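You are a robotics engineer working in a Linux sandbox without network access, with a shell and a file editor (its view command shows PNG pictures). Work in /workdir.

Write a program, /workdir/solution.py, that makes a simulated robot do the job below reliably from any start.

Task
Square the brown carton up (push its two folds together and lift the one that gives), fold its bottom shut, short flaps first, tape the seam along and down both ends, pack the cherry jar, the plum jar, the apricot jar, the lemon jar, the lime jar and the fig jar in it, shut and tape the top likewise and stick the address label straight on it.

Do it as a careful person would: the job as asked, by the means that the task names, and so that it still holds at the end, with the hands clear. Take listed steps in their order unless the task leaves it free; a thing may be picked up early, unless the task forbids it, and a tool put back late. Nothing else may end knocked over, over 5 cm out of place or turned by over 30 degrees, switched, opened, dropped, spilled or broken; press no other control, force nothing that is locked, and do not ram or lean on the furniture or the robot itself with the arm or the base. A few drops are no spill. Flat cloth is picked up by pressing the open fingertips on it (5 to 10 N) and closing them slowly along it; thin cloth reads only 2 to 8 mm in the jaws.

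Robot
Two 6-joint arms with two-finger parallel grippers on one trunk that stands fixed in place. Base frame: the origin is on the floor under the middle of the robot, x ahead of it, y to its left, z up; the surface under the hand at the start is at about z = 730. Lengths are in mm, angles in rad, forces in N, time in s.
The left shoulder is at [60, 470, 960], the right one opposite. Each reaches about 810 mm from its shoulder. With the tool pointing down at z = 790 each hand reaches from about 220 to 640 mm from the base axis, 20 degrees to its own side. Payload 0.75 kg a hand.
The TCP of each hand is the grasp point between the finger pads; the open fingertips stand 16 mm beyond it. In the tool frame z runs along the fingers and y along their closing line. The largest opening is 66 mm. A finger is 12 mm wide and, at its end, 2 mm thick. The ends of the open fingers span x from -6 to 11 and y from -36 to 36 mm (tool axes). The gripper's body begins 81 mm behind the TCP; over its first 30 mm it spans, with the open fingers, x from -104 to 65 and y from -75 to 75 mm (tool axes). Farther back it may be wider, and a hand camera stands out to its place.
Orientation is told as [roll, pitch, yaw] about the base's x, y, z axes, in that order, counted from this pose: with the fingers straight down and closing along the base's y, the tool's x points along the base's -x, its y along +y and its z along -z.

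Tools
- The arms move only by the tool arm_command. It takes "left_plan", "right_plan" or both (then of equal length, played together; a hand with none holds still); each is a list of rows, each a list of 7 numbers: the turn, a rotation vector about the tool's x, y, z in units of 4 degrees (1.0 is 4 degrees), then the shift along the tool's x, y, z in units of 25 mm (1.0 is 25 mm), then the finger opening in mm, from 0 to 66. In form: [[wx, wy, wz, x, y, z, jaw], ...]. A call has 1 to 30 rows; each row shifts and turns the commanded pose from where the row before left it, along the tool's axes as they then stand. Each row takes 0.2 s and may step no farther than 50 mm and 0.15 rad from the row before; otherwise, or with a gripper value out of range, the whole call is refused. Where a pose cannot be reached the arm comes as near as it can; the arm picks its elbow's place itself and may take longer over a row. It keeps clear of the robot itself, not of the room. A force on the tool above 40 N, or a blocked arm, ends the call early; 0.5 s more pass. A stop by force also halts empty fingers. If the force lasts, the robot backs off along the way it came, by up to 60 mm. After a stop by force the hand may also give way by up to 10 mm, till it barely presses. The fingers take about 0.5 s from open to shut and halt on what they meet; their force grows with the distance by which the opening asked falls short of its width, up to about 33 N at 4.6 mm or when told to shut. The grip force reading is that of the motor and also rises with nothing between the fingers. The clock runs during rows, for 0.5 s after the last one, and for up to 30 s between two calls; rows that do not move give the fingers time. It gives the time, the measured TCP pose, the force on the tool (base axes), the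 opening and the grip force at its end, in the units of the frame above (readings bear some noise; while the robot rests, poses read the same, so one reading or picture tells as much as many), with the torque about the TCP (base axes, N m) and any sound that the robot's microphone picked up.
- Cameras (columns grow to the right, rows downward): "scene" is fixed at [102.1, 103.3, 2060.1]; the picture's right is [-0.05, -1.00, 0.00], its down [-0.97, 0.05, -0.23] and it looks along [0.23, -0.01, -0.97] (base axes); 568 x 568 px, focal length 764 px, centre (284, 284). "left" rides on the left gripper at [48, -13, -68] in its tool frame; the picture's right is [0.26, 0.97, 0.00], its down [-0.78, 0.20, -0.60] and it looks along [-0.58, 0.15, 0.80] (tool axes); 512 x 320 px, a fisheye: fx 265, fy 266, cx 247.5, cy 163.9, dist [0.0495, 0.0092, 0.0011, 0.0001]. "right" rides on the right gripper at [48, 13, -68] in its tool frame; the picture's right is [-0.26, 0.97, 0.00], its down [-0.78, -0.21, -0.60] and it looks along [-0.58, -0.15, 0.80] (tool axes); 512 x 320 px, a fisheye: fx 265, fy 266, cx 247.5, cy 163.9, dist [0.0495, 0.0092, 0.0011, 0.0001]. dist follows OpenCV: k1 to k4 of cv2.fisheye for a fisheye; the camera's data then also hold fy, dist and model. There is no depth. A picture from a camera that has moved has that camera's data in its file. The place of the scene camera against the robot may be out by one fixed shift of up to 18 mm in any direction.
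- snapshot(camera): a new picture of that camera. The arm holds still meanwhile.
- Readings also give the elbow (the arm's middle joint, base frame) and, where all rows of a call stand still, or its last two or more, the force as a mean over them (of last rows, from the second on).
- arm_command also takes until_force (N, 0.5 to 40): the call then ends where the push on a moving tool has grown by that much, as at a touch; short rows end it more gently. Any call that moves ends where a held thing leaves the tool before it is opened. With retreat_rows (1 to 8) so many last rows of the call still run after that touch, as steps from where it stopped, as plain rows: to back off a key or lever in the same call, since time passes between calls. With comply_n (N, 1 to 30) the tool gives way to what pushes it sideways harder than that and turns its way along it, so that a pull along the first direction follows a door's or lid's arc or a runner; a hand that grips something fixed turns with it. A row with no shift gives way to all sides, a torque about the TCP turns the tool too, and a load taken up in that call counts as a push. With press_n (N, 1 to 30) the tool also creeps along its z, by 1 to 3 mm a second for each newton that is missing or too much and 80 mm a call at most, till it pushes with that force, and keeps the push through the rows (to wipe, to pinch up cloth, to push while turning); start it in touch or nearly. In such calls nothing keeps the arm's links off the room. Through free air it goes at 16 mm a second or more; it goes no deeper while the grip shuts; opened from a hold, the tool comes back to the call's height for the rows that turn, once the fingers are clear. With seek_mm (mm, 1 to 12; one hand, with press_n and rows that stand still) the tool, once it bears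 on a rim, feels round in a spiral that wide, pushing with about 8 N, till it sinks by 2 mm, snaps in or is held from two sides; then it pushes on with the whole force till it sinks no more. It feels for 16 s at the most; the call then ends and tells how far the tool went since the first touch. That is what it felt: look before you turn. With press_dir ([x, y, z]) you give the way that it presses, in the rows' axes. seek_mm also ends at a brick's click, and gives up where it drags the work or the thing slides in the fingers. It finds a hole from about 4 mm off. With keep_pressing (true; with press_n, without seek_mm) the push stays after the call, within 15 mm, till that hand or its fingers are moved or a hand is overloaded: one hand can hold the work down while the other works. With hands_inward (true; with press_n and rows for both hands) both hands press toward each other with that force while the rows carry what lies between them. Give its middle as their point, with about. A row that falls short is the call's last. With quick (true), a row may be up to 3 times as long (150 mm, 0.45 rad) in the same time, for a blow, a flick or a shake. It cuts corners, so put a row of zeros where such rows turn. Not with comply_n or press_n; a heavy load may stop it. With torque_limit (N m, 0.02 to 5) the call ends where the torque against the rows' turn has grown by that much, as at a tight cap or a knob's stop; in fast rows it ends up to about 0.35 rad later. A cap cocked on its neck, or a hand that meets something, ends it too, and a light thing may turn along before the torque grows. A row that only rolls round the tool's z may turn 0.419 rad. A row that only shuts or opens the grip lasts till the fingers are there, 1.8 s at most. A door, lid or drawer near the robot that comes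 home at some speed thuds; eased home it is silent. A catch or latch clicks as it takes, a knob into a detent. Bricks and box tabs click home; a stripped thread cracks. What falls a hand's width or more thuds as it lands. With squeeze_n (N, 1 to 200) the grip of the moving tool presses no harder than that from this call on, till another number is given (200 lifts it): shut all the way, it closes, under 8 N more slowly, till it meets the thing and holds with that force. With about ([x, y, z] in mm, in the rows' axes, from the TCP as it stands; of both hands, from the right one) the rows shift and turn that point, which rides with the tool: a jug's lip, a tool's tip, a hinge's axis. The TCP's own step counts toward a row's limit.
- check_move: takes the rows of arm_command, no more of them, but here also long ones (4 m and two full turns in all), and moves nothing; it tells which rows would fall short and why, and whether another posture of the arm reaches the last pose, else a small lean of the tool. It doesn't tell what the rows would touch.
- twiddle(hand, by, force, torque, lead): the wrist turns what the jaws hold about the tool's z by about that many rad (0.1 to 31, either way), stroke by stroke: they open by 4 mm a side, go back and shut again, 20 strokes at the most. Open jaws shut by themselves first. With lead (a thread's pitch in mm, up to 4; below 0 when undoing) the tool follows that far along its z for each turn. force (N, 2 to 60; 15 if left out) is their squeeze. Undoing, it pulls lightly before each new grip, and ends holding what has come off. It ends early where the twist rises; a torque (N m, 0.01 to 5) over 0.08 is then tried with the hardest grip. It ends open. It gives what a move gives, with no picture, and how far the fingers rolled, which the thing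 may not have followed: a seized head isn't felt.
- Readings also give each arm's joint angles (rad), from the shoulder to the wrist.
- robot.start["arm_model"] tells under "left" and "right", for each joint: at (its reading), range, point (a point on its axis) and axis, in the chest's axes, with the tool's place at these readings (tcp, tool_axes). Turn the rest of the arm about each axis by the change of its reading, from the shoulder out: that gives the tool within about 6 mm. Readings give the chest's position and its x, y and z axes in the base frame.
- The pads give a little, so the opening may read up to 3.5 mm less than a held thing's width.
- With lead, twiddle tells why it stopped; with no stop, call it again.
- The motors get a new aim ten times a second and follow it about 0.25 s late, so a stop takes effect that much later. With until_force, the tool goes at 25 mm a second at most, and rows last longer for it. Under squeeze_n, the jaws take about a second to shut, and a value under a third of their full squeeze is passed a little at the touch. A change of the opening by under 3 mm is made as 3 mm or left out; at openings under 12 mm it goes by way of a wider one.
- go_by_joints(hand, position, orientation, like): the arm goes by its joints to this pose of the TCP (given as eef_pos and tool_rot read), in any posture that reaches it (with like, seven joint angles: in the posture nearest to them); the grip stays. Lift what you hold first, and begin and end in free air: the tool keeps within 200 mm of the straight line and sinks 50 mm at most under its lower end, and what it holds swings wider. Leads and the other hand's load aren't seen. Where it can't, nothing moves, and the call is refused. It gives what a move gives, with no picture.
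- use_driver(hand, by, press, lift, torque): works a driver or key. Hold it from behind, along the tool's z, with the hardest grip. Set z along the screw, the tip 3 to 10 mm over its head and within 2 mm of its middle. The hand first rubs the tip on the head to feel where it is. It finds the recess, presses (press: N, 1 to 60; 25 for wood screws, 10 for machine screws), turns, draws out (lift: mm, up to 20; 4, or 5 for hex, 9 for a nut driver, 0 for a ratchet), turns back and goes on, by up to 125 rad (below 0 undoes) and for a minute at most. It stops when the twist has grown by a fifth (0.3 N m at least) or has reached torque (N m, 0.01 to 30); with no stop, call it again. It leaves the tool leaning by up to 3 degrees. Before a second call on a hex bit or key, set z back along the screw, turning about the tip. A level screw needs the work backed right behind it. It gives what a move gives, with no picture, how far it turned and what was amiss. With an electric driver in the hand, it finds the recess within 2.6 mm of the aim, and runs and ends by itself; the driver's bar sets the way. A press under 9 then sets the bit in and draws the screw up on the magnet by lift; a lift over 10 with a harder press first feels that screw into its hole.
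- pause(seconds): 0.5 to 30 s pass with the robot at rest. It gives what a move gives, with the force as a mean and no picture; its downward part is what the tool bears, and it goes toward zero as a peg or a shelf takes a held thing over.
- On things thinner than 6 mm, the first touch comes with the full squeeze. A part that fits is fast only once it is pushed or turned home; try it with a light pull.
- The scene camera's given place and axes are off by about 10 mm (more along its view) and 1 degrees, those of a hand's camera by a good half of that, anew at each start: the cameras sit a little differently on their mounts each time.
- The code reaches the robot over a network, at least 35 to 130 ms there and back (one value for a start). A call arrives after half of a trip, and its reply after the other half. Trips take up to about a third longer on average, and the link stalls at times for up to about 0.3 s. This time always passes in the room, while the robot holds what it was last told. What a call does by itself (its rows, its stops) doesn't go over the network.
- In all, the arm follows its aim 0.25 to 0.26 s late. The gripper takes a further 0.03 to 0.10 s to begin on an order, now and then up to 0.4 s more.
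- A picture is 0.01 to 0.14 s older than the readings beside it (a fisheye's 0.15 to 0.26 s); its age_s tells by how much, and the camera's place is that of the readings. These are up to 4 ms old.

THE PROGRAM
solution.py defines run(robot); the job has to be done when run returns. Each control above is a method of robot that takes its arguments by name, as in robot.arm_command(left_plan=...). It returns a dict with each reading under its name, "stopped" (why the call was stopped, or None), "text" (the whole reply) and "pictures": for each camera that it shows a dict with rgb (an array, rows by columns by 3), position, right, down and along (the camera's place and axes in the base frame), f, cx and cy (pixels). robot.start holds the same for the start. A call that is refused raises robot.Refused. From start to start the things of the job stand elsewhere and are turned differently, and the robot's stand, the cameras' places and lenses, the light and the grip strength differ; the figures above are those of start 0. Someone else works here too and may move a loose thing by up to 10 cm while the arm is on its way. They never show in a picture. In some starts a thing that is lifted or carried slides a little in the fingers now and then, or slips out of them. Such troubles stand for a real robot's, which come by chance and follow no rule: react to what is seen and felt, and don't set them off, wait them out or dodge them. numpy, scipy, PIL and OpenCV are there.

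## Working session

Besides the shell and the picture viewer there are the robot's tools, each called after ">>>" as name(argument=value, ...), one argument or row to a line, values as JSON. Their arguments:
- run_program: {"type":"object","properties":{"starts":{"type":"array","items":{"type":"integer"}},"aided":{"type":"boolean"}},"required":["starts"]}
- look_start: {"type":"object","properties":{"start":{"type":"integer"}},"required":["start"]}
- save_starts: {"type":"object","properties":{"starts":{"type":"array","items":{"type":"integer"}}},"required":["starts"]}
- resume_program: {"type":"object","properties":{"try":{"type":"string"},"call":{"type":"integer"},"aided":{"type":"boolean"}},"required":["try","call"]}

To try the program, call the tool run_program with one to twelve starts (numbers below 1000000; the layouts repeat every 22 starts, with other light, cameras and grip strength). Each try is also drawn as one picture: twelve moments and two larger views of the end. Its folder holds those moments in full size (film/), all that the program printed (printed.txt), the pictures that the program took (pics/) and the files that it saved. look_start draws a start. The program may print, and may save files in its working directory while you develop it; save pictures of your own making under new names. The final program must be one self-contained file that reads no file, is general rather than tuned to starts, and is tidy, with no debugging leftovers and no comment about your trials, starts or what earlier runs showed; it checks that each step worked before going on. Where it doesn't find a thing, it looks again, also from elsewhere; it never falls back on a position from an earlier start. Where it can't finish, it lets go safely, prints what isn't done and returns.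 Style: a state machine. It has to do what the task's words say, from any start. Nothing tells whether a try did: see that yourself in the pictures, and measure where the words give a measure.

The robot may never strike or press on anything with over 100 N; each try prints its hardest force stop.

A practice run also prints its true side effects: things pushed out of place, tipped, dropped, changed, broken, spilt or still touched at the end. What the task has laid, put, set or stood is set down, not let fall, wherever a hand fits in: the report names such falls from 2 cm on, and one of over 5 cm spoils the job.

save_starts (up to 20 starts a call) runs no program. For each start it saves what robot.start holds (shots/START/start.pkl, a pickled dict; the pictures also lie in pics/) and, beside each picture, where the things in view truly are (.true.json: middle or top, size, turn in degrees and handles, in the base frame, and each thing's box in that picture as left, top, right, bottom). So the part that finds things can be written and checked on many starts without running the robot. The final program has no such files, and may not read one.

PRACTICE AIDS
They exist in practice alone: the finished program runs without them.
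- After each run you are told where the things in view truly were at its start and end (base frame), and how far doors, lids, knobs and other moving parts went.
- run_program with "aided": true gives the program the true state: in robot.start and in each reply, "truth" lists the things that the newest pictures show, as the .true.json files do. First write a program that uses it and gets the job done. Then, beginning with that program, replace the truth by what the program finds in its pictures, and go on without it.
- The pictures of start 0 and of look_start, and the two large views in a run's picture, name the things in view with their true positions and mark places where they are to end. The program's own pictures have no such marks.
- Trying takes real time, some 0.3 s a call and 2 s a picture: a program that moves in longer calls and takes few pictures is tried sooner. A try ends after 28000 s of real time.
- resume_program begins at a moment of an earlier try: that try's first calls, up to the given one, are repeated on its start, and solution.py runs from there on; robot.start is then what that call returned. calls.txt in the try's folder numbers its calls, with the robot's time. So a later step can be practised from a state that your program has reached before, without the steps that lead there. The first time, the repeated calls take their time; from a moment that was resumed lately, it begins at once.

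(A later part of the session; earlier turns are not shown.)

```bash
cd /workdir && wc -l src/*.py dev/harness.py && cat src/a_core.py
```

```text
   456 src/a_core.py
   183 src/b_jars.py
    79 src/c_fit.py
   181 src/c_travel.py
   159 src/d_carton.py
   101 src/e_gun.py
    72 src/e_label.py
   894 src/f_job.py
   168 dev/harness.py
  2293 total
"""Set up a flat carton, tape its bottom, pack six jars, tape its top and label it.

Lengths are in mm and in the base frame; poses are 4 x 4 matrices.
"""
import math
from collections import Counter
from functools import cached_property

import cv2
import numpy as np
from scipy.optimize import least_squares

# ---------------------------------------------------------------- geometry

TABLE = 730.0
X, Y, Z = np.eye(3)
DOWN = np.diag([-1.0, 1.0, -1.0])
SIDE = {'left': 1.0, 'right': -1.0}
NO_PUSH = np.zeros(3)


def vec(*values):
    return np.array(values, float)


def unit(v):
    return np.asarray(v, float) / np.linalg.norm(v)


def cross(a, b):
    return vec(a[1] * b[2] - a[2] * b[1], a[2] * b[0] - a[0] * b[2], a[0] * b[1] - a[1] * b[0])


def sin(deg):
    return math.sin(math.radians(deg))


def cos(deg):
    return math.cos(math.radians(deg))


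def wrap(deg, period=360.0):
    return (deg + period / 2) % period - period / 2


def heading(v):
    return math.degrees(math.atan2(v[1], v[0]))


def level(deg):
    return vec(cos(deg), sin(deg), 0)


def spin(w):
    """The rotation matrix of a rotation vector."""
    return cv2.Rodrigues(np.array(w, float))[0]


def turn(axis, deg):
    return spin(unit(axis) * math.radians(deg))


def rotvec(R):
    w = vec(R[2, 1] - R[1, 2], R[0, 2] - R[2, 0], R[1, 0] - R[0, 1]) / 2
    s, c = np.linalg.norm(w), (np.trace(R) - 1) / 2
    if s < 1e-6:
        return w if c > 0 else cv2.Rodrigues(np.array(R))[0].ravel()
    return w * math.atan2(s, c) / s


def pose(p, R=np.eye(3)):
    T = np.eye(4)
    T[:3, :3], T[:3, 3] = R, p
    return T


def inv(T):
    return pose(-T[:3, :3].T @ T[:3, 3], T[:3, :3].T)


def apply(T, p):
    return np.asarray(p, float) @ T[:3, :3].T + T[:3, 3]


def shifted(T, d):
    return pose(T[:3, 3] + d, T[:3, :3])


def backed(T, mm):
    """The tool pose drawn back along its fingers."""
    return shifted(T, -mm * T[:3, 2])


def about(p, axis, deg):
    R = turn(axis, deg)
    return pose(np.asarray(p) - R @ p, R)


def aim(z, y):
    """Tool axes with the fingers along z, closing as nearly as may be along y."""
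    z = unit(z)
    y = unit(np.asarray(y, float) - z * np.dot(y, z))
    return np.column_stack([cross(y, z), y, z])


def leaning(d, deg):
    """The direction that leans from straight down toward the level direction d."""
    return unit(d) * sin(deg) - Z * cos(deg)


def tip(p, R):
    """The tool pose that has its fingertips at p."""
    return pose(np.asarray(p, float) - 16 * R[:, 2], R)


def blend(A, B, t):
    return pose(A[:3, 3] + t * (B[:3, 3] - A[:3, 3]), A[:3, :3] @ spin(t * rotvec(A[:3, :3].T @ B[:3, :3])))


def apart(A, B):
    """Distance and angle (degrees) between two poses."""
    return np.linalg.norm(A[:3, 3] - B[:3, 3]), math.degrees(np.linalg.norm(rotvec(A[:3, :3].T @ B[:3, :3])))


def steps(A, B, mm, deg):
    distance, angle = apart(A, B)
    return max(1, math.ceil(max(distance / mm, angle / deg) - 1e-6))


def between(A, B, n):
    return [blend(A, B, (i + 1) / n) for i in range(n)]


class Trouble(Exception):
    """A step did not work out."""


# ---------------------------------------------------------------- kinematics

RANGE = np.array([[-3.054, 3.054], [-1.815, 1.221], [0.35, 3.106], [-3.054, 3.054], [-1.832, 2.199], [-3.054, 3.054]])
UPPER_ARM, FOREARM, HAND, ELBOW_BEND = 305.94, 300.0, 200.0, 0.1974
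PLAY = np.radians([0.22, 1.05, 0.52, 0.17, 0.26, 0.24])  # friction lets a joint trail its aim by this much
SAG = np.radians([0, 0.3, 0.1, 0, 0, 0])
STIFFNESS = vec(200, 185, 400, 65, 250, 30)  # N m / rad


def shoulder(side):
    return vec(60, 470 * SIDE[side], 960)


def roll_z(a):
    c, s = math.cos(a), math.sin(a)
    return np.array([[c, -s, 0], [s, c, 0], [0, 0, 1]])


def pitch_y(a):
    c, s = math.cos(a), math.sin(a)
    return np.array([[c, 0, s], [0, 1, 0], [-s, 0, c]])


def chain(side, q):
    """The tool pose, and a point and the direction of each joint's axis."""
    s, base = -SIDE[side], shoulder(side)
    waist = roll_z(s * q[0])
    elbow = base + waist @ pitch_y(q[1] + ELBOW_BEND)[:, 2] * UPPER_ARM
    fore = waist @ pitch_y(q[1] + q[2]) @ roll_z(s * q[3])
    wrist = elbow + fore[:, 2] * FOREARM
    R = fore @ pitch_y(q[4]) @ roll_z(s * q[5])
    axes = [s * Z, waist[:, 1], waist[:, 1], s * fore[:, 2], fore[:, 1], s * R[:, 2]]
    return pose(wrist + R[:, 2] * HAND, R), np.array([base, base, elbow, wrist, wrist, wrist]), np.array(axes)


def forward(side, q):
    return chain(side, q)[0]


def jacobian(side, q):
    """How the TCP shifts (m) and turns with each joint."""
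    T, points, axes = chain(side, q)
    return np.vstack([np.cross(axes, T[:3, 3] - points).T / 1000, axes.T])


def postures(side, T):
    """The two sets of joint angles that give the pose; none if it is too far."""
    s = -SIDE[side]
    w = T[:3, 3] - HAND * T[:3, 2] - shoulder(side)
    d = np.linalg.norm(w)
    if not 20 < d < UPPER_ARM + FOREARM - 0.01:
        return []
    waist = math.atan2(w[1], w[0])
    lift = math.atan2(math.hypot(w[0], w[1]), w[2]) - math.acos((UPPER_ARM ** 2 + d ** 2 - FOREARM ** 2) / (2 * UPPER_ARM * d))
    bend = math.pi - math.acos((UPPER_ARM ** 2 + FOREARM ** 2 - d ** 2) / (2 * UPPER_ARM * FOREARM))
    M = (roll_z(waist) @ pitch_y(lift + bend)).T @ T[:3, :3]
    return [vec(s * waist, lift - ELBOW_BEND, bend + ELBOW_BEND, s * math.atan2(k * M[1, 2], k * M[0, 2]),
                k * math.acos(min(1, max(-1, M[2, 2]))), s * math.atan2(k * M[2, 1], -k * M[2, 0])) for k in (1, -1)]


def nearest_posture(side, T, q):
    options = postures(side, T)
    for option in options:
        option[[3, 5]] += 2 * math.pi * np.round((q - option)[[3, 5]] / (2 * math.pi))
    return min(options, key=lambda option: np.abs(option - q).sum(), default=None)


def wrist_bend(a, b):
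    """On the step between two postures: the least bend of the wrist, and how much the hand swings about it."""
    first, last = (q[4] * vec(math.cos(q[3]), math.sin(q[3])) for q in (a, b))
    swing = last - first
    return np.linalg.norm(first + swing * np.clip(-first @ swing / (swing @ swing + 1e-12), 0, 1)), np.linalg.norm(swing)


def hasty(a, b):
    """Whether the step between two postures is too long for one row; a nearly straight wrist needs very short ones."""
    bend, swing = wrist_bend(a, b)
    return np.abs(a - b).max() > 0.3 or bend < 0.13 and swing > 0.015


def margin(side, q):
    """Room (rad) to the joints' ends and, in like measure, before the left elbow swings out to the room's wall."""
    if q is None:
        return -1.0
    outward = -math.sin(q[0]) * math.sin(q[1] + ELBOW_BEND) * UPPER_ARM if side == 'left' and q[0] > 0 else 0
    return min(np.min(q - RANGE[:, 0]), np.min(RANGE[:, 1] - q), (60 - outward) / 100)


# ---------------------------------------------------------------- pictures

def _mount(position, right, down):
    z = unit(cross(right, down))
    return pose(position, aim(z, down))


MOUNT = {'left': _mount([47.6, -12.6, -67.3], [0.26, 0.97, 0], [-0.78, 0.2, -0.6]),
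         'right': _mount([47.6, 12.6, -68.9], [-0.26, 0.97, 0], [-0.78, -0.21, -0.6])}


def viewpoint(side, target, direction, distance, right):
    """The tool pose from which the hand's camera looks at the target."""
    z = unit(direction)
    return pose(np.asarray(target) - distance * z, aim(z, cross(z, right))) @ inv(MOUNT[side])


class Picture:
    def __init__(self, camera, data):
        self.camera, self.rgb = camera, np.ascontiguousarray(data['rgb'], np.uint8)
        self.fisheye = data.get('model') == 'fisheye'
        self.T = self.told = pose(data['position'], aim(data['along'], data['down']))
        self.focal, self.centre = vec(data['f'], data.get('fy', data['f'])), vec(data['cx'], data['cy'])
        self.dist = np.asarray(data.get('dist', [0] * 4), float)

    def project(self, points, T=None):
        T = self.T if T is None else T
        p = (np.asarray(points, float) - T[:3, 3]) @ T[:3, :3]
        if not self.fisheye:
            return self.centre + self.focal * p[..., :2] / np.maximum(p[..., 2:], 1.0)
        r = np.maximum(np.hypot(p[..., 0], p[..., 1]), 1e-9)
        angle = np.arctan2(r, p[..., 2])
        return self.centre + self.focal * p[..., :2] * (angle * np.polyval([*self.dist[::-1], 1], angle ** 2) / r)[..., None]

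    def shows(self, pixels, border=2):
        return np.all((pixels >= border) & (pixels <= np.array(self.rgb.shape[1::-1]) - 1 - border), axis=-1)


def sample(image, pixels, border=cv2.BORDER_REPLICATE):
    """An image's values at a two-dimensional array of pixel places."""
    return cv2.remap(image, *np.moveaxis(np.float32(pixels), -1, 0).copy(), cv2.INTER_LINEAR, borderMode=border)


# ---------------------------------------------------------------- the arms

class Arm:
    """What is known of one arm. Its angles are the true ones: the readings plus an offset."""

    def __init__(self, side, reading):
        self.side, self.offset, self.mount = side, np.zeros(6), np.eye(4)
        self.jaw = reading[side + '_finger_gap']
        self.read(reading)
        self.restart()

    def read(self, reading):
        roll, pitch, yaw = reading[self.side + '_tool_rot']
        self.told = pose(reading[self.side + '_eef_pos'], roll_z(yaw) @ pitch_y(pitch) @ spin(X * roll) @ DOWN)
        self.angles = np.delete(reading[self.side + '_joint angles'], 2)
        self.gap, self.force = reading[self.side + '_finger_gap'], vec(*reading[self.side + '_force'])

    def restart(self):
        """Take the present pose as the commanded one."""
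        self.sent, self.goal = self.told, self.q
        self.way, self.trim, self.push, self.bearing = np.zeros(6), np.zeros(6), np.zeros(3), np.zeros(3)

    @property
    def q(self):
        return self.angles + self.offset

    @property
    def at(self):
        return self.corrected(self.told, self.angles)

    @property
    def aimed(self):
        return forward(self.side, self.goal)

    def corrected(self, told, angles):
        return told @ inv(forward(self.side, angles)) @ forward(self.side, angles + self.offset)

    def follow_wrist(self):
        """A wrist that came near straight may have gone on bent the other way."""
        if np.abs(self.goal - self.q).max() > 1.5:
            self.goal, self.trim = nearest_posture(self.side, self.aimed, self.q), np.zeros(6)

    def note_way(self, change):
        self.way = np.clip(self.way + change / np.maximum(0.004, PLAY / 4), -1, 1)

    def command_for(self, q, push):
        """The pose to send so that the joints come to q and the tool's bearing point pushes with that force."""
        self.note_way(q - self.goal)
        self.goal = q
        lever = forward(self.side, q)[:3, :3] @ self.bearing / 1000
        strain = jacobian(self.side, q).T @ np.append(push, cross(lever, push)) / STIFFNESS
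        return forward(self.side, q - self.offset + self.trim + PLAY * self.way - SAG + strain)


class Rig:
    """Moves the two arms to true poses, and takes pictures with true camera places."""

    def __init__(self, robot):
        self.robot, self.reading = robot, robot.start
        self.arms = {side: Arm(side, robot.start) for side in SIDE}
        self.scene_shift = np.eye(4)
        self.heard, self.still = Counter(), True

    def __getitem__(self, side):
        return self.arms[side]

    def call(self, name, **arguments):
        try:
            self.reading = getattr(self.robot, name)(**arguments)
        except self.robot.Refused as refusal:
            raise Trouble(f'{name} was refused: {refusal}') from refusal
        self.still = name == 'pause' or self.still and name == 'snapshot'
        if 'left_eef_pos' in self.reading:
            for arm in self.arms.values():
                arm.read(self.reading)
        self.heard.update({sound for sound in ('rip', 'snap') for line in self.reading['text'].split('\n')
                           if line.startswith('heard') and sound in line})
        return self.reading

    def picture(self, camera):
        if not self.still and camera != 'scene':
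            self.call('pause', seconds=0.5)
        picture = Picture(camera, self.call('snapshot', camera=camera)['pictures'][camera])
        picture.angles = None if camera == 'scene' else self[camera].angles
        self.place(picture)
        return picture

    def place(self, picture):
        if picture.camera == 'scene':
            picture.T = picture.told @ self.scene_shift
        else:
            arm = self[picture.camera]
            picture.T = forward(arm.side, picture.angles + arm.offset) @ MOUNT[arm.side] @ arm.mount

    def move(self, mm=40.0, deg=7.0, jaw=None, push=None, hold=0, **paths):
        """Take one hand or both in straight lines through poses, at mm and deg a row at the most."""
        paths = {side: [path] if isinstance(path, np.ndarray) else list(path) for side, path in paths.items()}
        legs = max(map(len, paths.values()))
        poses = {side: [self[side].aimed] for side in paths}
        for leg in range(legs):
            ends = {side: path[min(leg, len(path) - 1)] for side, path in paths.items()}
            n = max(steps(poses[side][-1], ends[side], mm, deg) for side in paths)
            for side in paths:
                poses[side] += between(poses[side][-1], ends[side], n)
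        tracks, row = {side: [self[side].goal] for side in paths}, 1
        while row < len(poses[side]):
            ahead = {side: nearest_posture(side, poses[side][row], tracks[side][-1]) for side in paths}
            for side, q in ahead.items():
                if q is None or margin(side, q - self[side].offset) < 0.02:
                    raise Trouble(f'the {side} hand cannot reach {np.round(poses[side][row][:3, 3])}')
            if any(hasty(tracks[side][-1], q) and steps(*poses[side][row - 1:row + 1], 1, 0.3) > 1 for side, q in ahead.items()):
                for P in poses.values():
                    P.insert(row, blend(P[row - 1], P[row], 0.5))
                continue
            tracks, row = {side: tracks[side] + [q] for side, q in ahead.items()}, row + 1
        self.play({side: track[1:] for side, track in tracks.items()}, jaw, push, hold)

    def play(self, tracks, jaw=None, push=None, hold=0):
        """Send equally long lists of postures; the push changes evenly on the way."""
        poses = {side: [self[side].sent] for side in tracks}
        pushes = {side: (self[side].push, self.pick(push, side, self[side].push)) for side in tracks}
        count = len(next(iter(tracks.values())))
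        for i in range(count):
            ends = {side: self[side].command_for(tracks[side][i], old + (new - old) * (i + 1) / count)
                    for side, (old, new) in pushes.items()}
            n = max(steps(poses[side][-1], ends[side], 49, 8.5) for side in tracks)
            for side in tracks:
                poses[side] += between(poses[side][-1], ends[side], n)
        rows = {}
        for side, P in poses.items():
            arm = self[side]
            arm.sent, arm.push, arm.jaw = P[-1], pushes[side][1], self.pick(jaw, side, arm.jaw)
            shifts = [inv(A) @ B for A, B in zip(P, P[1:])] + [np.eye(4)] * hold
            rows[side] = [[*(np.degrees(rotvec(D[:3, :3])) / 4).tolist(), *(D[:3, 3] / 25).tolist(), float(arm.jaw)] for D in shifts]
        for first in range(0, len(next(iter(rows.values()))), 30):
            reply = self.call('arm_command', **{side + '_plan': plan[first:first + 30] for side, plan in rows.items()})
            if reply['stopped'] or 'short by' in reply['text']:
                for side in tracks:
                    self[side].restart()
                raise Trouble(f"a move was cut short: {reply['stopped'] or 'out of reach'}")
        for side in tracks:
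            self[side].follow_wrist()

    @staticmethod
    def pick(value, side, default):
        value = value.get(side) if isinstance(value, dict) else value
        return default if value is None else value

    def grip(self, side, jaw, hold=0):
        self.play({side: [self[side].goal]}, jaw, None, hold)

    def settle(self, *sides, within=1.5):
        """In free air, trim the commands till the hands are where they are meant to be."""
        for _ in range(3):
            off = [side for side in sides if apart(self[side].at, self[side].aimed)[0] > within]
            if not off:
                return
            for side in off:
                arm = self[side]
                wanted, now = arm.aimed, arm.at
                miss = np.append((wanted - now)[:3, 3] / 1000, rotvec(wanted[:3, :3] @ now[:3, :3].T))
                error = np.clip(np.linalg.lstsq(jacobian(side, arm.goal), miss, rcond=0.03)[0], -0.05, 0.05)
                error[np.abs(error) < 0.0015] = 0
                arm.trim = arm.trim + error
                arm.way = np.where(error == 0, arm.way, np.sign(error))
            self.play({side: [self[side].goal] for side in off})

    def touch_down(self, *sides, reach=7):
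        """Creep on downward, in steps, till each hand sinks no more. Gives how far below its present aim each one rests."""
        start, met = {side: self[side].aimed[2, 3] for side in sides}, {}
        for _ in range(reach):
            before = {side: self[side].at[2, 3] for side in sides if side not in met}
            self.move(**{side: shifted(self[side].aimed, -3 * Z) for side in before}, hold=1)
            for side, height in before.items():
                now = self[side].at[2, 3]
                if height - now < 1.2 and now - self[side].aimed[2, 3] > 2:
                    met[side] = start[side] - now
            if len(met) == len(sides):
                return [met[side] for side in sides]
        raise Trouble('nothing was felt under the hand')

    def go_by_joints(self, side, q):
        arm = self[side]
        T = forward(side, q - arm.offset)
        R = T[:3, :3] @ DOWN
        self.call('go_by_joints', hand=side, position=T[:3, 3].tolist(), like=np.insert(q - arm.offset, 2, 0).tolist(),
                  orientation=[math.atan2(R[2, 1], R[2, 2]), -math.asin(np.clip(R[2, 0], -1, 1)), math.atan2(R[1, 0], R[0, 0])])
        arm.restart()
```

```bash
cd /workdir && sed -n 1,520p src/f_job.py
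```

```text
# ---------------------------------------------------------------- the job

SURVEY = {'left': [(0.3, 0.7, 0.8, 0.1, 1.8, -1.3), (0.6, 0.9, 0.6, 1.0, 1.6, 0.7), (0.8, 0.1, 2.1, 1.5, 0.5, 0.0),
                   (1.1, 0.3, 1.7, -0.2, 0.6, -0.9), (1.4, 0.8, 0.8, -0.6, 1.6, 0.2)],
          'right': [(1.5, 0.8, 0.9, -1.1, 1.7, -1.4), (1.3, 0.5, 1.4, -0.6, 1.8, 0.1), (1.0, -0.1, 2.3, -1.0, 0.5, -0.7),
                    (0.6, 0.0, 2.0, 1.1, 0.5, 0.0), (0.4, 0.5, 1.2, 0.2, 1.6, -1.2)]}
FLAT_PLACE = pose([392, 135, TABLE + 2.6], turn(Z, -12))  # the middle of the flat carton where both arms can square it
OPENED_PLACE = pose([384, 156, TABLE], turn(Z, -12))
FOLD_PLACE = (350, 115, 48)  # x, y and yaw at which both arms can fold the flaps of the standing carton
TAPE_PLACE = (337, 45, 37)
FLIP_PLACE = (385, 90, 12)
PACK_PLACE = (344, 2, 44)
SHUT_PLACE = (367, 36, 37)
OPEN_CARTON = Standing(*PACK_PLACE, 0, -44, -44, -44, -44, rim=UPRIGHT)
SWEEP = [vec(x, y, LID_LEVEL) for x, y in ((460, 590), (520, 300), (520, 0), (500, -250), (300, -200), (300, 300))]
TRIES = {'make_room': 16, 'slide': 6, 'square': 6, 'crease': 5, 'draw_near': 8, 'spread': 6, 'pack': 24, 'recover': 12, 'return_jar': 6, 'return_gun': 6}


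def near_place(p, *places):
    """Whether a jar at p stands too near to the standing carton at one of the places."""
    offsets = [np.abs((p - (x, y, 0)) @ turn(Z, yaw))[:2] for x, y, yaw in places]
    return any(np.linalg.norm(np.maximum(offset - (LONG / 2, SHORT / 2), 0)) < 52 for offset in offsets)


def in_the_way(p, flat):
    """Whether a jar at p stands where the carton or the hands will have to be, with the flat carton's middle at flat."""
    for t in (0, 0.3, 0.6, 1):
        a, b, _ = apply(inv(blend(flat, FLAT_PLACE, t)), p)
        if abs(a) < 160 and abs(b) < 209 or t == 1 and abs(a) < 50 and abs(b) < 285:
            return True
    return near_place(p, FOLD_PLACE, TAPE_PLACE, FLIP_PLACE, PACK_PLACE)


JAR_IN_HAND = vec(2, 0, 4)
# Places in the carton: along, across and the floor's height; then the hand's heading and lean that keep it off the walls.
SLOTS = [(0, 29, 3, 232, -6), (0, -29, 3, 52, -6), (64, 33, 7, 224, -14), (64, -33, 7, 136, -14), (-64, 33, 7, -44, -14), (-64, -33, 7, 44, -14)]


def jar_hold(lid, yaw, lean):
    """The pose in which a hand holds a jar by its top, leaning toward the heading yaw."""
    R = aim(leaning(level(yaw), lean), level(yaw + 90))
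    return pose(lid - 9 * Z - R @ JAR_IN_HAND, R)


def jar_paths(lid, lean, blocks):
    """The clear ways down to a jar's place with the hand leaning so."""
    holds = [jar_hold(lid, yaw, lean) for yaw in range(0, 360, 15)]
    paths = [[shifted(backed(T, 40), 55 * Z), shifted(backed(T, 40), 25 * Z), backed(T, 30), T] for T in holds]
    return [path for path in paths if is_clear(path, blocks)]


def slot_paths(carton, side, slot):
    """The ways down to a place in the carton; the hand may come leaning, for more reach."""
    u, v, floor, yaw, lean = slot
    lid = apply(carton.T, [u, v, 0]) * (1, 1, 0) + (LID_LEVEL + floor + 1) * Z
    T, axis = jar_hold(lid, carton.yaw + yaw, lean), cross(lid - shoulder(side), Z)
    return [[shifted(about(lid, axis, tilt) @ T, 175 * Z), shifted(about(lid, axis, tilt / 3) @ T, 115 * Z), shifted(T, 60 * Z), T]
            for tilt in (0, 12, 24)]


# The stages of squaring: the carton's opening, how far each hand is inside its fold, the hands' leans,
# how far each is up the slanting wall, and how far the left one is off the table.
SQUARING = [(32, 3, 3, (32, 30), 0, 148, 5), (55, 3, 3, (42, 38), 0, 146, 8), (70, 1, 3, (52, 45), 12, 143, 8),
            (84, -2, -2, (62, 45), 42, 141), (100, 0, 0, (68, 45), 55, 140), (120, 0, 0, (70, 45), 60, 140)]


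class Folds:
    """The hands at the two folds of the lying carton.

    On the table each leans such that the edge of its inner fingertip is as high as the middle of its fold.
    """

    def __init__(self, carton, gap):
        self.carton, self.gap, self.raised = carton, gap, dict.fromkeys(SIDE, 0)
        self.edges = {'left': vec(0, -2, 16), 'right': vec(0, gap / 2 + 2, 16)}

    def hands(self, opening, left_in, right_in, leans=(30, 28), left_up=0, right_up=150, lift=0, tilt=0):
        frame = blend(self.carton.T, OPENED_PLACE, np.clip((opening - max(self.carton.opening, 30)) / 45, 0, 1))
        wall = vec(0, -cos(opening), sin(opening))
        left = (105 - left_in) * Y + left_up * wall + (2 + lift) * Z
        right = apply(about(left, X, -tilt), (right_in - 105) * Y + right_up * wall + (self.gap + 4) * sin(28) * Z)
        return {side: frame @ pose(point + self.raised[side] * Z, turn(X, -SIDE[side] * lean) @ DOWN) @ pose(-self.edges[side])
                for side, point, lean in zip(SIDE, (left, right), leans)}

    def squeeze(self, left, right):
        return {'left': -left * self.carton.T[:3, 1], 'right': right * self.carton.T[:3, 1]}

    def span(self, rig):
        return np.linalg.norm(np.subtract(*[apply(rig[side].at, edge) for side, edge in self.edges.items()]))


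class Job:
    """The state machine. Each state is a method that does one step, checks it, and gives the name of the next state."""

    def __init__(self, robot):
        self.rig, self.visits = Traveller(robot), Counter()
        self.scene = self.carton = self.label = None
        self.jars, self.packed = {}, {}  # the lids on the table, and those in the carton in its frame
        self.seams, self.sealed, self.labelled = 0, False, False
        self.carried = self.gun_home = self.gun_grip = self.label_hand = None

    def work(self):
        state = 'survey'
        while state != 'done':
            self.visits[state, self.seams] += 1
            self.tries = self.visits[state, self.seams] - 1
            if self.tries >= TRIES.get(state, 4):
                return self.give_up(state)
            try:
                state = self.step(state)
            except (Trouble, ValueError) as trouble:
                print(f'{state}: {trouble}')
                state = 'recover'
        print('The carton is packed, taped and labelled.')

    def step(self, state):
        return getattr(self, state)()

    def next_state(self):
        """What is to be done next, going by how the carton was last seen."""
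        carton = self.carton
        if isinstance(carton, Lying):
            return 'stand' if carton.opening > 64 else 'square' if carton.opening > 8 else 'make_room'
        short, long = carton.flaps[::2], carton.flaps[1::2]
        if self.seams == 2:
            return 'done' if self.labelled else 'fetch_label'
        if self.seams == 1 and not carton.upright:
            return 'flip'
        if carton.upright and self.jars:
            return 'draw_near' if not carton.stands_at(PACK_PLACE, 25, 10) else 'spread' if max(carton.flaps) > -26 else 'pack'
        if min(long) > 20:
            return 'fetch_gun' if min(long) > 42 else 'press_long'
        if min(short) < 68:
            return 'crease' if min(short) < 11 and not carton.upright else 'fold_short'
        if carton.upright:
            return 'raise_long' if long[0] < -22 else 'fold_over'
        return 'fold_long' if long[1] < 20 else 'fold_last'

    def recover(self):
        """Draw both hands back from what they touch, put back what they carry, and look."""
        rig = self.rig
        rig.call('pause', seconds=1.0)
        for side, arm in rig.arms.items():
            if len(rig.loads[side]) and arm.gap < 12:
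                rig.loads[side], self.carried, self.gun_home = (), None, None
            holding = len(rig.loads[side]) or self.label_hand and self.label_hand[0] == side
            arm.goal, arm.trim, arm.bearing = arm.q, np.zeros(6), np.zeros(3)
            rig.play({side: [arm.goal]}, None if holding else min(arm.gap + 10, 66), NO_PUSH, hold=1)
        for side, arm in rig.arms.items():
            if np.abs(arm.q - PARK).max() > 0.2:
                fingers, gun = arm.at[:3, 2], side == 'left' and self.gun_home is not None
                outward = 15 * unit((apply(arm.at, self.gun_grip[:3, 3]) - self.carton.T[:3, 3]) * (1, 1, 0)) if gun else None
                rig.back_off(side, outward + 20 * Z if gun else 45 * Z if fingers[2] < -0.93 else -45 * fingers)
        if self.carried or self.label_hand or self.gun_home is not None:
            return 'return_jar' if self.carried else 'lay_label' if self.label_hand else 'return_gun'
        if self.label is None:
            return 'survey'
        self.look(self.carton, *self.carton.hinges)
        return self.next_state()

    def give_up(self, state):
        rig = self.rig
        for side, arm in rig.arms.items():
            try:
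                if len(rig.loads[side]):
                    rig.call('arm_command', until_force=12, **{side + '_plan': [[0, 0, 0, *(-0.5 * arm.told[2, :3]).tolist(), 0]] * 30})
                    arm.restart()
                    rig.grip(side, 66, hold=2)
                    rig.loads[side] = ()
                    rig.back_off(side, 30 * Z)
                rig.park(side)
            except Trouble as trouble:
                print(f'The {side} hand stays where it is: {trouble}')
        missing = ['tape the bottom'] * (self.seams < 1) + [f'pack the {name} jar' for name in JARS if name not in self.packed]
        print(f"Stopped at '{state}'. Not done: " + ', '.join(missing + ['tape the top'] * (self.seams < 2) + ['stick the label on']))

    # ------------------------------------------------------------ looking

    def survey(self):
        """Calibrate the arms and the cameras on the jars' lids, and find the things."""
        rig = self.rig
        for side in SIDE:
            rig.go_by_joints(side, PARK)
        pictures = [rig.picture('scene')]
        for left, right in zip(SURVEY['left'], SURVEY['right']):
            rig.travel(66, left=vec(*left) + 0.07 * self.tries, right=vec(*right) + 0.07 * self.tries)
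            pictures += [rig.picture(side) for side in SIDE]
        rig.park()
        self.jars = calibrate(rig, pictures)
        for arm in rig.arms.values():
            arm.goal = arm.q
        self.look(spot_carton(pictures[0], Lying(*FLAT_PLACE[:2, 3], 0, 2)))
        for name in JARS:
            if name not in self.jars:
                self.jars[name] = self.find_jar(name)
        self.find_label()
        return self.next_state()

    def glance(self):
        self.rig.park()
        self.scene = self.rig.picture('scene')
        return self.scene

    def expect(self, carton):
        self.carton = carton
        self.rig.blocks['carton'] = carton.block()

    def lids(self):
        return {**self.jars, **{name: apply(self.carton.T, p) for name, p in self.packed.items()}}

    def look(self, expected, *hinges):
        """Find the carton with all three cameras: as expected but for some hinges, or else anywhere, or as it was before."""
        before = self.carton or expected
        self.expect(expected)
        pictures = [*self.rig.peek(middle_of(expected)), self.glance()]
        clutter = [lid + JAR_SHAPE for name, lid in self.lids().items() if name in self.jars or min(expected.flaps) < 0]
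        fits = [fit_carton(pictures, expected, hinges, clutter)]
        if fits[0][1] < 0.8:
            fits += [fit_carton(pictures, spot_carton(self.scene, guess), guess.hinges, clutter) for guess in (expected, before)]
        carton, agreement = max(fits, key=lambda fit: fit[1])
        self.note(f'agreement {[round(float(fit[1]), 2) for fit in fits]}')
        if agreement < 0.62:
            raise Trouble('the carton does not look as it should')
        self.expect(carton)
        return pictures

    def search(self, spot, thing, place=None):
        """Spot a thing in the scene camera's picture, or from the hands: first at its last known place, then all over the table."""
        for target in [None] + [place] * (place is not None) + SWEEP:
            for picture in [self.glance()] if target is None else self.rig.peek(target):
                found = spot(picture)
                if found is not None:
                    return found
        raise Trouble(f'the {thing} is not to be seen')

    def find_label(self):
        self.label = self.search(spot_label, 'label', None if self.label is None else self.label[:3, 3])
        self.rig.blocks['feeder'] = feeder_blocks(self.label)[0]

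    # ------------------------------------------------------------ handling jars

    def spot_jar(self, picture, name):
        """Where a picture shows a jar: at its old place or, if it has been moved, where no other one is known to be."""
        old, others = self.jars.get(name), [p for other, p in self.lids().items() if other != name]
        lid = old is not None and trace_lid(picture, old)
        if lid and lid_misfit(lid[1], name) < 1.5:
            return lid[0]
        strays = [(lid_misfit(colour, name) + (0 if old is None else np.linalg.norm(p - old) / 300), p) for p, colour in find_lids(picture)
                  if lid_misfit(colour, name) < 1 and all(np.linalg.norm(p - known) > 25 for known in others)]
        return min(strays, key=lambda stray: stray[0], default=(0, None))[1]

    def find_jar(self, name):
        return self.search(lambda picture: self.spot_jar(picture, name), f'{name} jar', self.jars.get(name))

    def obstacles(self, name, carton=None):
        """What a hand must keep off when it takes the named jar."""
        jars = [Block(pose(p - 40 * Z), [0, 0, 20], JAR_RADIUS + 2) for other, p in self.jars.items() if other != name]
        return [*(carton or self.carton).parts, *feeder_blocks(self.label), *jars]

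    def holds(self, lid, blocks):
        """The hands and leans with which a jar can be taken from a place."""
        ways = [(lean, jar_paths(lid, lean, blocks)) for lean in (12, -14, 28, -28, 42, -42)]
        for least in (0.2, 0.07):
            holds = [(side, lean) for lean, paths in ways for side in ('right', 'left') if self.rig.can(side, paths, least)]
            if holds:
                return holds
        return []

    def stays_in_reach(self, lid):
        """Whether a jar can still be taken from a place when the carton stands open."""
        return bool(self.holds(lid, [*OPEN_CARTON.parts, *feeder_blocks(self.label)]))

    def follow_jars(self):
        """Note where the scene camera sees a jar that is no longer in its old place."""
        for name, old in self.jars.items():
            place = self.spot_jar(self.scene, name)
            if place is not None and 8 < np.linalg.norm(place - old) < 150:
                self.jars[name] = place

    def go_over_jar(self, name, side, lean):
        """Bring a hand over a jar and make sure that it is still there. Gives the hand's way down, or None."""
        rig, old = self.rig, self.jars[name]
        rig.park(other(side))
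        path, = rig.begin(66, **{side: jar_paths(old, lean, self.obstacles(name))})
        rig.move(**{side: path[1]}, mm=20)
        seen = self.spot_jar(rig.picture(side), name)
        self.jars[name] = self.find_jar(name) if seen is None else seen
        shift = self.jars[name] - old
        if np.linalg.norm(shift) > 12:
            return None
        if seen is None:
            rig.park(other(side))
            rig.begin(66, **{side: [path]})
            rig.move(**{side: path[1]}, mm=20)
        return [shifted(T, shift) for T in path]

    def take_jar(self, name, side, lean):
        """Lift a jar; False if it turns out to stand elsewhere."""
        rig, path = self.rig, self.go_over_jar(name, side, lean)
        if path is None:
            return False
        rig.move(**{side: path[2:]}, mm=16, hold=1)
        self.note('at jar')
        rig.grip(side, 0, hold=2)
        rig.loads[side], self.carried = [[0, 0, 17, 30]], (side, path)
        rig.move(**{side: path[-2::-1]}, mm=20)
        self.note('lifted')
        if rig[side].gap < 38:
            raise Trouble(f'the {name} jar is not in the hand')
        return True

    def set_jar(self, side, path, jaw):
        rig = self.rig
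        rig.move(**{side: path[1:-1]}, mm=20)
        rig.settle(side, within=2.5)
        rig.move(**{side: path[-1]}, mm=12, hold=1)
        self.note('jar down')
        held = rig[side].gap > 38
        rig.grip(side, jaw, hold=1)
        rig.loads[side], self.carried = (), None
        rig.move(**{side: path[-2::-1]}, mm=22)
        if not held:
            raise Trouble('the jar has slipped out of the hand')

    def return_jar(self):
        side, path = self.carried
        self.rig.park(other(side))
        self.set_jar(side, *self.rig.begin(**{side: [path]}), jaw=62)
        self.look(self.carton)
        return self.next_state()

    def move_jar(self, name, *wishes):
        """Stand a jar on the nearest free spot that meets the first wish that can be met; False if there is none."""
        rig, blocks = self.rig, self.obstacles(name)
        holds = self.holds(self.jars[name], blocks)
        spots = sorted((spot for spot in bare_spots(self.scene) if all(np.linalg.norm(spot - p) > (25 if other == name else 70) for other, p in self.jars.items())),
                       key=lambda spot: np.linalg.norm(spot - self.jars[name]))
        for spot in (spot for wish in wishes for spot in spots if holds and wish(spot)):
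            for side, lean in holds:
                paths = jar_paths(spot, lean, blocks)
                if rig.can(side, paths, 0.2):
                    if self.take_jar(name, side, lean):
                        self.set_jar(side, *rig.begin(**{side: paths}), jaw=62)
                        self.jars[name] = spot
                    return True
        return False

    def clear_away(self, hinders):
        """Move one jar that hinders, or that would be out of reach for packing; False if none can or need be moved."""
        self.follow_jars()
        for name, p in sorted(self.jars.items(), key=lambda jar: jar[1][1]):
            if hinders(p) or not self.stays_in_reach(p):
                wishes = [lambda spot: not hinders(spot) and self.way_to_pack(name, spot, OPEN_CARTON, SLOTS[2:]),
                          lambda spot: not hinders(spot) and self.stays_in_reach(spot),
                          lambda spot: hinders(p) and not hinders(spot)]
                if self.move_jar(name, *wishes):
                    self.glance()
                    return True
        return False

    def make_room(self):
        flat = self.carton.middle
        if self.clear_away(lambda p: in_the_way(p, flat)):
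            return 'make_room'
        distance, angle = apart(flat, FLAT_PLACE)
        return 'square' if distance < 22 and angle < 7 else 'slide'

    # ------------------------------------------------------------ setting the carton up

    def slide_paths(self, side, goal):
        """A hand's ways as it presses on its half of the flat carton and takes that to the goal."""
        s, paths = SIDE[side], []
        for lean in (5, 18, 30):
            press = tip([0, 135 * s, 7 - 2 * s], aim(leaning(-s * Y, lean), -X))
            path = [blend(self.carton.middle, goal, t) @ press for t in (0, 0.5, 1)]
            paths.append([shifted(path[0], 60 * Z), *path, shifted(path[-1], 50 * Z)])
        return self.rig.prefer(side, paths)

    def slide(self):
        """Bring the flat carton to where it is squared. Beyond the right hand's reach, the left one first draws it nearer."""
        rig, flat = self.rig, self.carton.middle
        both = rig.can('right', self.slide_paths('right', FLAT_PLACE), 0.15)
        sides, goal = (SIDE, FLAT_PLACE) if both else (['left'], shifted(flat, 0.6 * (FLAT_PLACE - flat)[:3, 3]))
        paths = dict(zip(sides, rig.begin(50, **{side: self.slide_paths(side, goal) for side in sides})))
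        rig.move(**{side: shifted(path[1], 6 * Z) for side, path in paths.items()}, mm=18)
        rig.move(**{side: [path[1]] * 2 for side, path in paths.items()}, push=-8 * Z)
        self.note('pressed')
        rig.move(**{side: path[2:4] for side, path in paths.items()}, mm=12, deg=3, hold=1)
        self.note('slid')
        rig.move(**{side: path[4] for side, path in paths.items()}, mm=20, push=NO_PUSH)
        self.look(Lying(*apply(goal, 75 * Y)[:2], heading(goal[:3, 0]), 2))
        return self.next_state()

    def square(self):
        """Push the folds together, lift the one that gives, and bend the walls well past square so that they stay."""
        rig, folds = self.rig, Folds(self.carton, (12, 10, 14)[self.tries % 3])
        stages = [stage for stage in SQUARING if stage[0] > self.carton.opening + 4]
        outside = folds.hands(0, -14, -12) if self.carton.opening < 8 else folds.hands(self.carton.opening, -18, -18, stages[0][3], 0, 146, 8)
        rig.begin({'left': 0, 'right': folds.gap},
                  **{side: [[shifted(T, 60 * Z), T, *[folds.hands(*stage)[side] for stage in stages]]] for side, T in outside.items()})
        rig.move(**{side: shifted(T, 6 * Z) for side, T in outside.items()}, mm=15, hold=1)
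        if self.carton.opening < 8:
            self.buckle(folds)
        for stage in stages:
            rig.move(**folds.hands(*stage), mm=9, deg=4, push=folds.squeeze(11, 11) if stage[0] < 60 else NO_PUSH)
            self.note(f'{stage[0]} {folds.span(rig):.0f}')
        left, right, across = rig['left'].aimed, rig['right'].aimed, OPENED_PLACE[:3, 1]
        rig.move(left=[shifted(left, 22 * across + 10 * Z), shifted(left, 90 * across + 110 * Z)], mm=25)
        rig.move(right=shifted(right, 30 * across - 35 * Z), mm=8, hold=10)
        self.note('135')
        rig.move(right=[shifted(right, b * across + z * Z) for b, z in ((20, -5), (-10, 30), (-50, 70), (-100, 110))], mm=10)
        self.look(Lying(*OPENED_PLACE[:2, 3], heading(OPENED_PLACE[:3, 0]), 88), *Lying.hinges)
        return self.next_state()

    def buckle(self, folds):
        """The flat carton gives only to a push between its two layers, so the hands first feel for the table."""
        rig = self.rig
        left_depth, right_depth = rig.touch_down(*SIDE)
        folds.raised.update(left=7.5 - left_depth, right=6 - right_depth)
        self.note('down')
        rig.move(left=[folds.hands(0, -14, -12, lift=3)['left'], folds.hands(0, -7, -12)['left']], mm=8, hold=1)
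        rig.settle('left', within=0.8)
        self.note('near')
        rig.move(left=folds.hands(0, 20, -12)['left'], mm=5, hold=1)
        self.note('touch')
        rig.move(**{side: [T] * 3 for side, T in folds.hands(0, 16, -12).items()}, push=folds.squeeze(14, 10))
        flat = folds.span(rig)
        self.note(f'squeezed {flat:.0f}')
        rig.move(**folds.hands(0, 16, -12, tilt=11), mm=12, hold=1)
        self.note(f'lifted {folds.span(rig):.0f}')
        for force in (19, 24, 28):
            if flat - folds.span(rig) < 10:
                rig.move(left=[folds.hands(0, 24, -12, lift=2)['left']] * 3, push=folds.squeeze(force, 0), hold=1)
                self.note(f'pushed {force} {folds.span(rig):.0f}')
        if flat - folds.span(rig) < 10:
            rig.move(**{side: [T] * 2 for side, T in folds.hands(0, 8, -12, lift=2).items()}, mm=6, push=NO_PUSH)
            raise Trouble('the carton does not give')

    def stand(self):
        """Take the upper bottom flap and stand the carton on its top end."""
        rig, lying = self.rig, self.carton
        start, yaw = lying.middle[:3, 3], lying.values[2]

        def hand(t):
            a = 90 * t
            middle = start + (FOLD_PLACE - start) * t * t
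            middle[2] = TABLE + 76 * cos(a) + 131 * sin(a) + 22 * min(1, 3 * t)
            tube = pose(middle, turn(Z, yaw + (FOLD_PLACE[2] - 90 - yaw) * t * t) @ turn(Y, a))
            pitch = turn(Y, 19 - 17 * t)
            return tube @ pose([-113, lying.slope[1] / 2, 74.5], aim(pitch @ level(-8), pitch @ Z))

        path = [hand(t) for t in np.linspace(0, 1, 13)]
        path[0], path[1] = shifted(path[0], 13 * Z), shifted(path[1], 5 * Z)
        rig.begin(45, left=[[backed(path[0], 45), *path]])
        rig.move(left=path[0], mm=15, hold=1)
        self.pinch('left')
        rig.move(left=path[1:], mm=18, deg=4)
        self.note('turned')
        rig.move(left=shifted(path[-1], -24 * Z), mm=8, hold=1)
        self.note('set')
        rig.grip('left', 45, hold=1)
        rig.move(left=shifted(path[-1], 30 * Z) @ pose(0 * Z, turn(X, -18)), mm=20)
        self.look(Standing(*FOLD_PLACE, 0, 0, 0, 0, 0, rim=BOTTOM_UP))
        return self.next_state()

    def pinch(self, side, least=0.6):
        self.rig.grip(side, 0, hold=2)
        self.note(f'pinched {self.rig[side].gap}')
        if self.rig[side].gap < least:
            raise Trouble(f'the {side} fingers have shut on nothing')

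    # ------------------------------------------------------------ folding an end shut

    def bend_flap(self, i, place, angles):
        """Take a flap by its edge with the left hand, and bend it through the angles while the carton goes to its place."""
        rig, carton = self.rig, self.carton
        flaps = [carton.flap(i), *[(carton if carton.upright else place).flap(i, a) for a in (carton.flaps[i], *angles)], place.flap(i)]
        path = [flap @ pose(60 * Z, DOWN) for flap in flaps]
        path, = rig.begin(40, left=either_roll([backed(path[0], 55), *path, backed(path[-1], 55)]))
        rig.move(left=path[1], mm=20, hold=1)
        self.pinch('left')
        rig.move(left=path[2:-1], mm=12, deg=4, hold=1)
        rig.grip('left', 40, hold=1)
        rig.move(left=path[-1], mm=25)
        self.look(place, 4 + i)
        return self.next_state()

    def crease(self):
        """Bend a short flap in between the long ones, where it keeps the carton square."""
        carton = self.carton
        i = next(i for i in SHORT_FLAPS if carton.flaps[i] < 11)
        return self.bend_flap(i, Standing(*FOLD_PLACE, carton.skew / 2, *carton.flaps, rim=BOTTOM_UP).folded({i: 21}), (16, 32, 48, 35))

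    def fingertip(self, i, angle, lean, along=0.0):
        """The pose in which shut fingers bear on the outside of a flap that is at this angle."""
        inward = -self.carton.flap(i, 0)[:3, 1]
        return tip(apply(self.carton.flap(i, angle), [along, 0, 53 if i in SHORT_FLAPS else 48]), aim(leaning(inward, lean), cross(Z, inward)))

    def push_paths(self, side, i, start, last, rest, leans, along=0.0):
        """A fingertip's ways as it comes down outside a flap, pushes it in, lets it come back gently and leaves it."""
        angles, paths = (*np.linspace(max(start - 25, -35), last, 10), *np.linspace(last, rest - 22, 5)), []
        for steeper in (0, 10, 20):
            path = [self.fingertip(i, a, np.interp(a, (70, last), leans) - steeper, along) for a in angles]
            outside = shifted(path[0], max(FLAP * sin(-start) - 10, 0) * self.carton.flap(i, 0)[:3, 1])
            paths.append([shifted(outside, 50 * Z), outside, *path, shifted(path[-1], 80 * Z)])
        return self.rig.prefer(side, paths)

    def push_pair(self, flaps, last, rest, leans):
        """Push two opposite flaps in at once, so that the carton stays put."""
        rig = self.rig
        left, right = rig.begin(0, **{side: self.push_paths(side, i, self.carton.flaps[i], last, rest, leans) for side, i in zip(SIDE, flaps)})
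        for part, mm, rows in ((slice(1, 2), 20, 0), (slice(2, 12), 10, 15), (slice(12, 17), 7, 0), (slice(17, 18), 25, 0)):
            rig.move(left=left[part], right=right[part], mm=mm, hold=rows)
            self.note('pair')
        self.look(self.carton.folded(dict.fromkeys(flaps, rest)), *[4 + i for i in flaps])
        return self.next_state()

    def fold_short(self):
```

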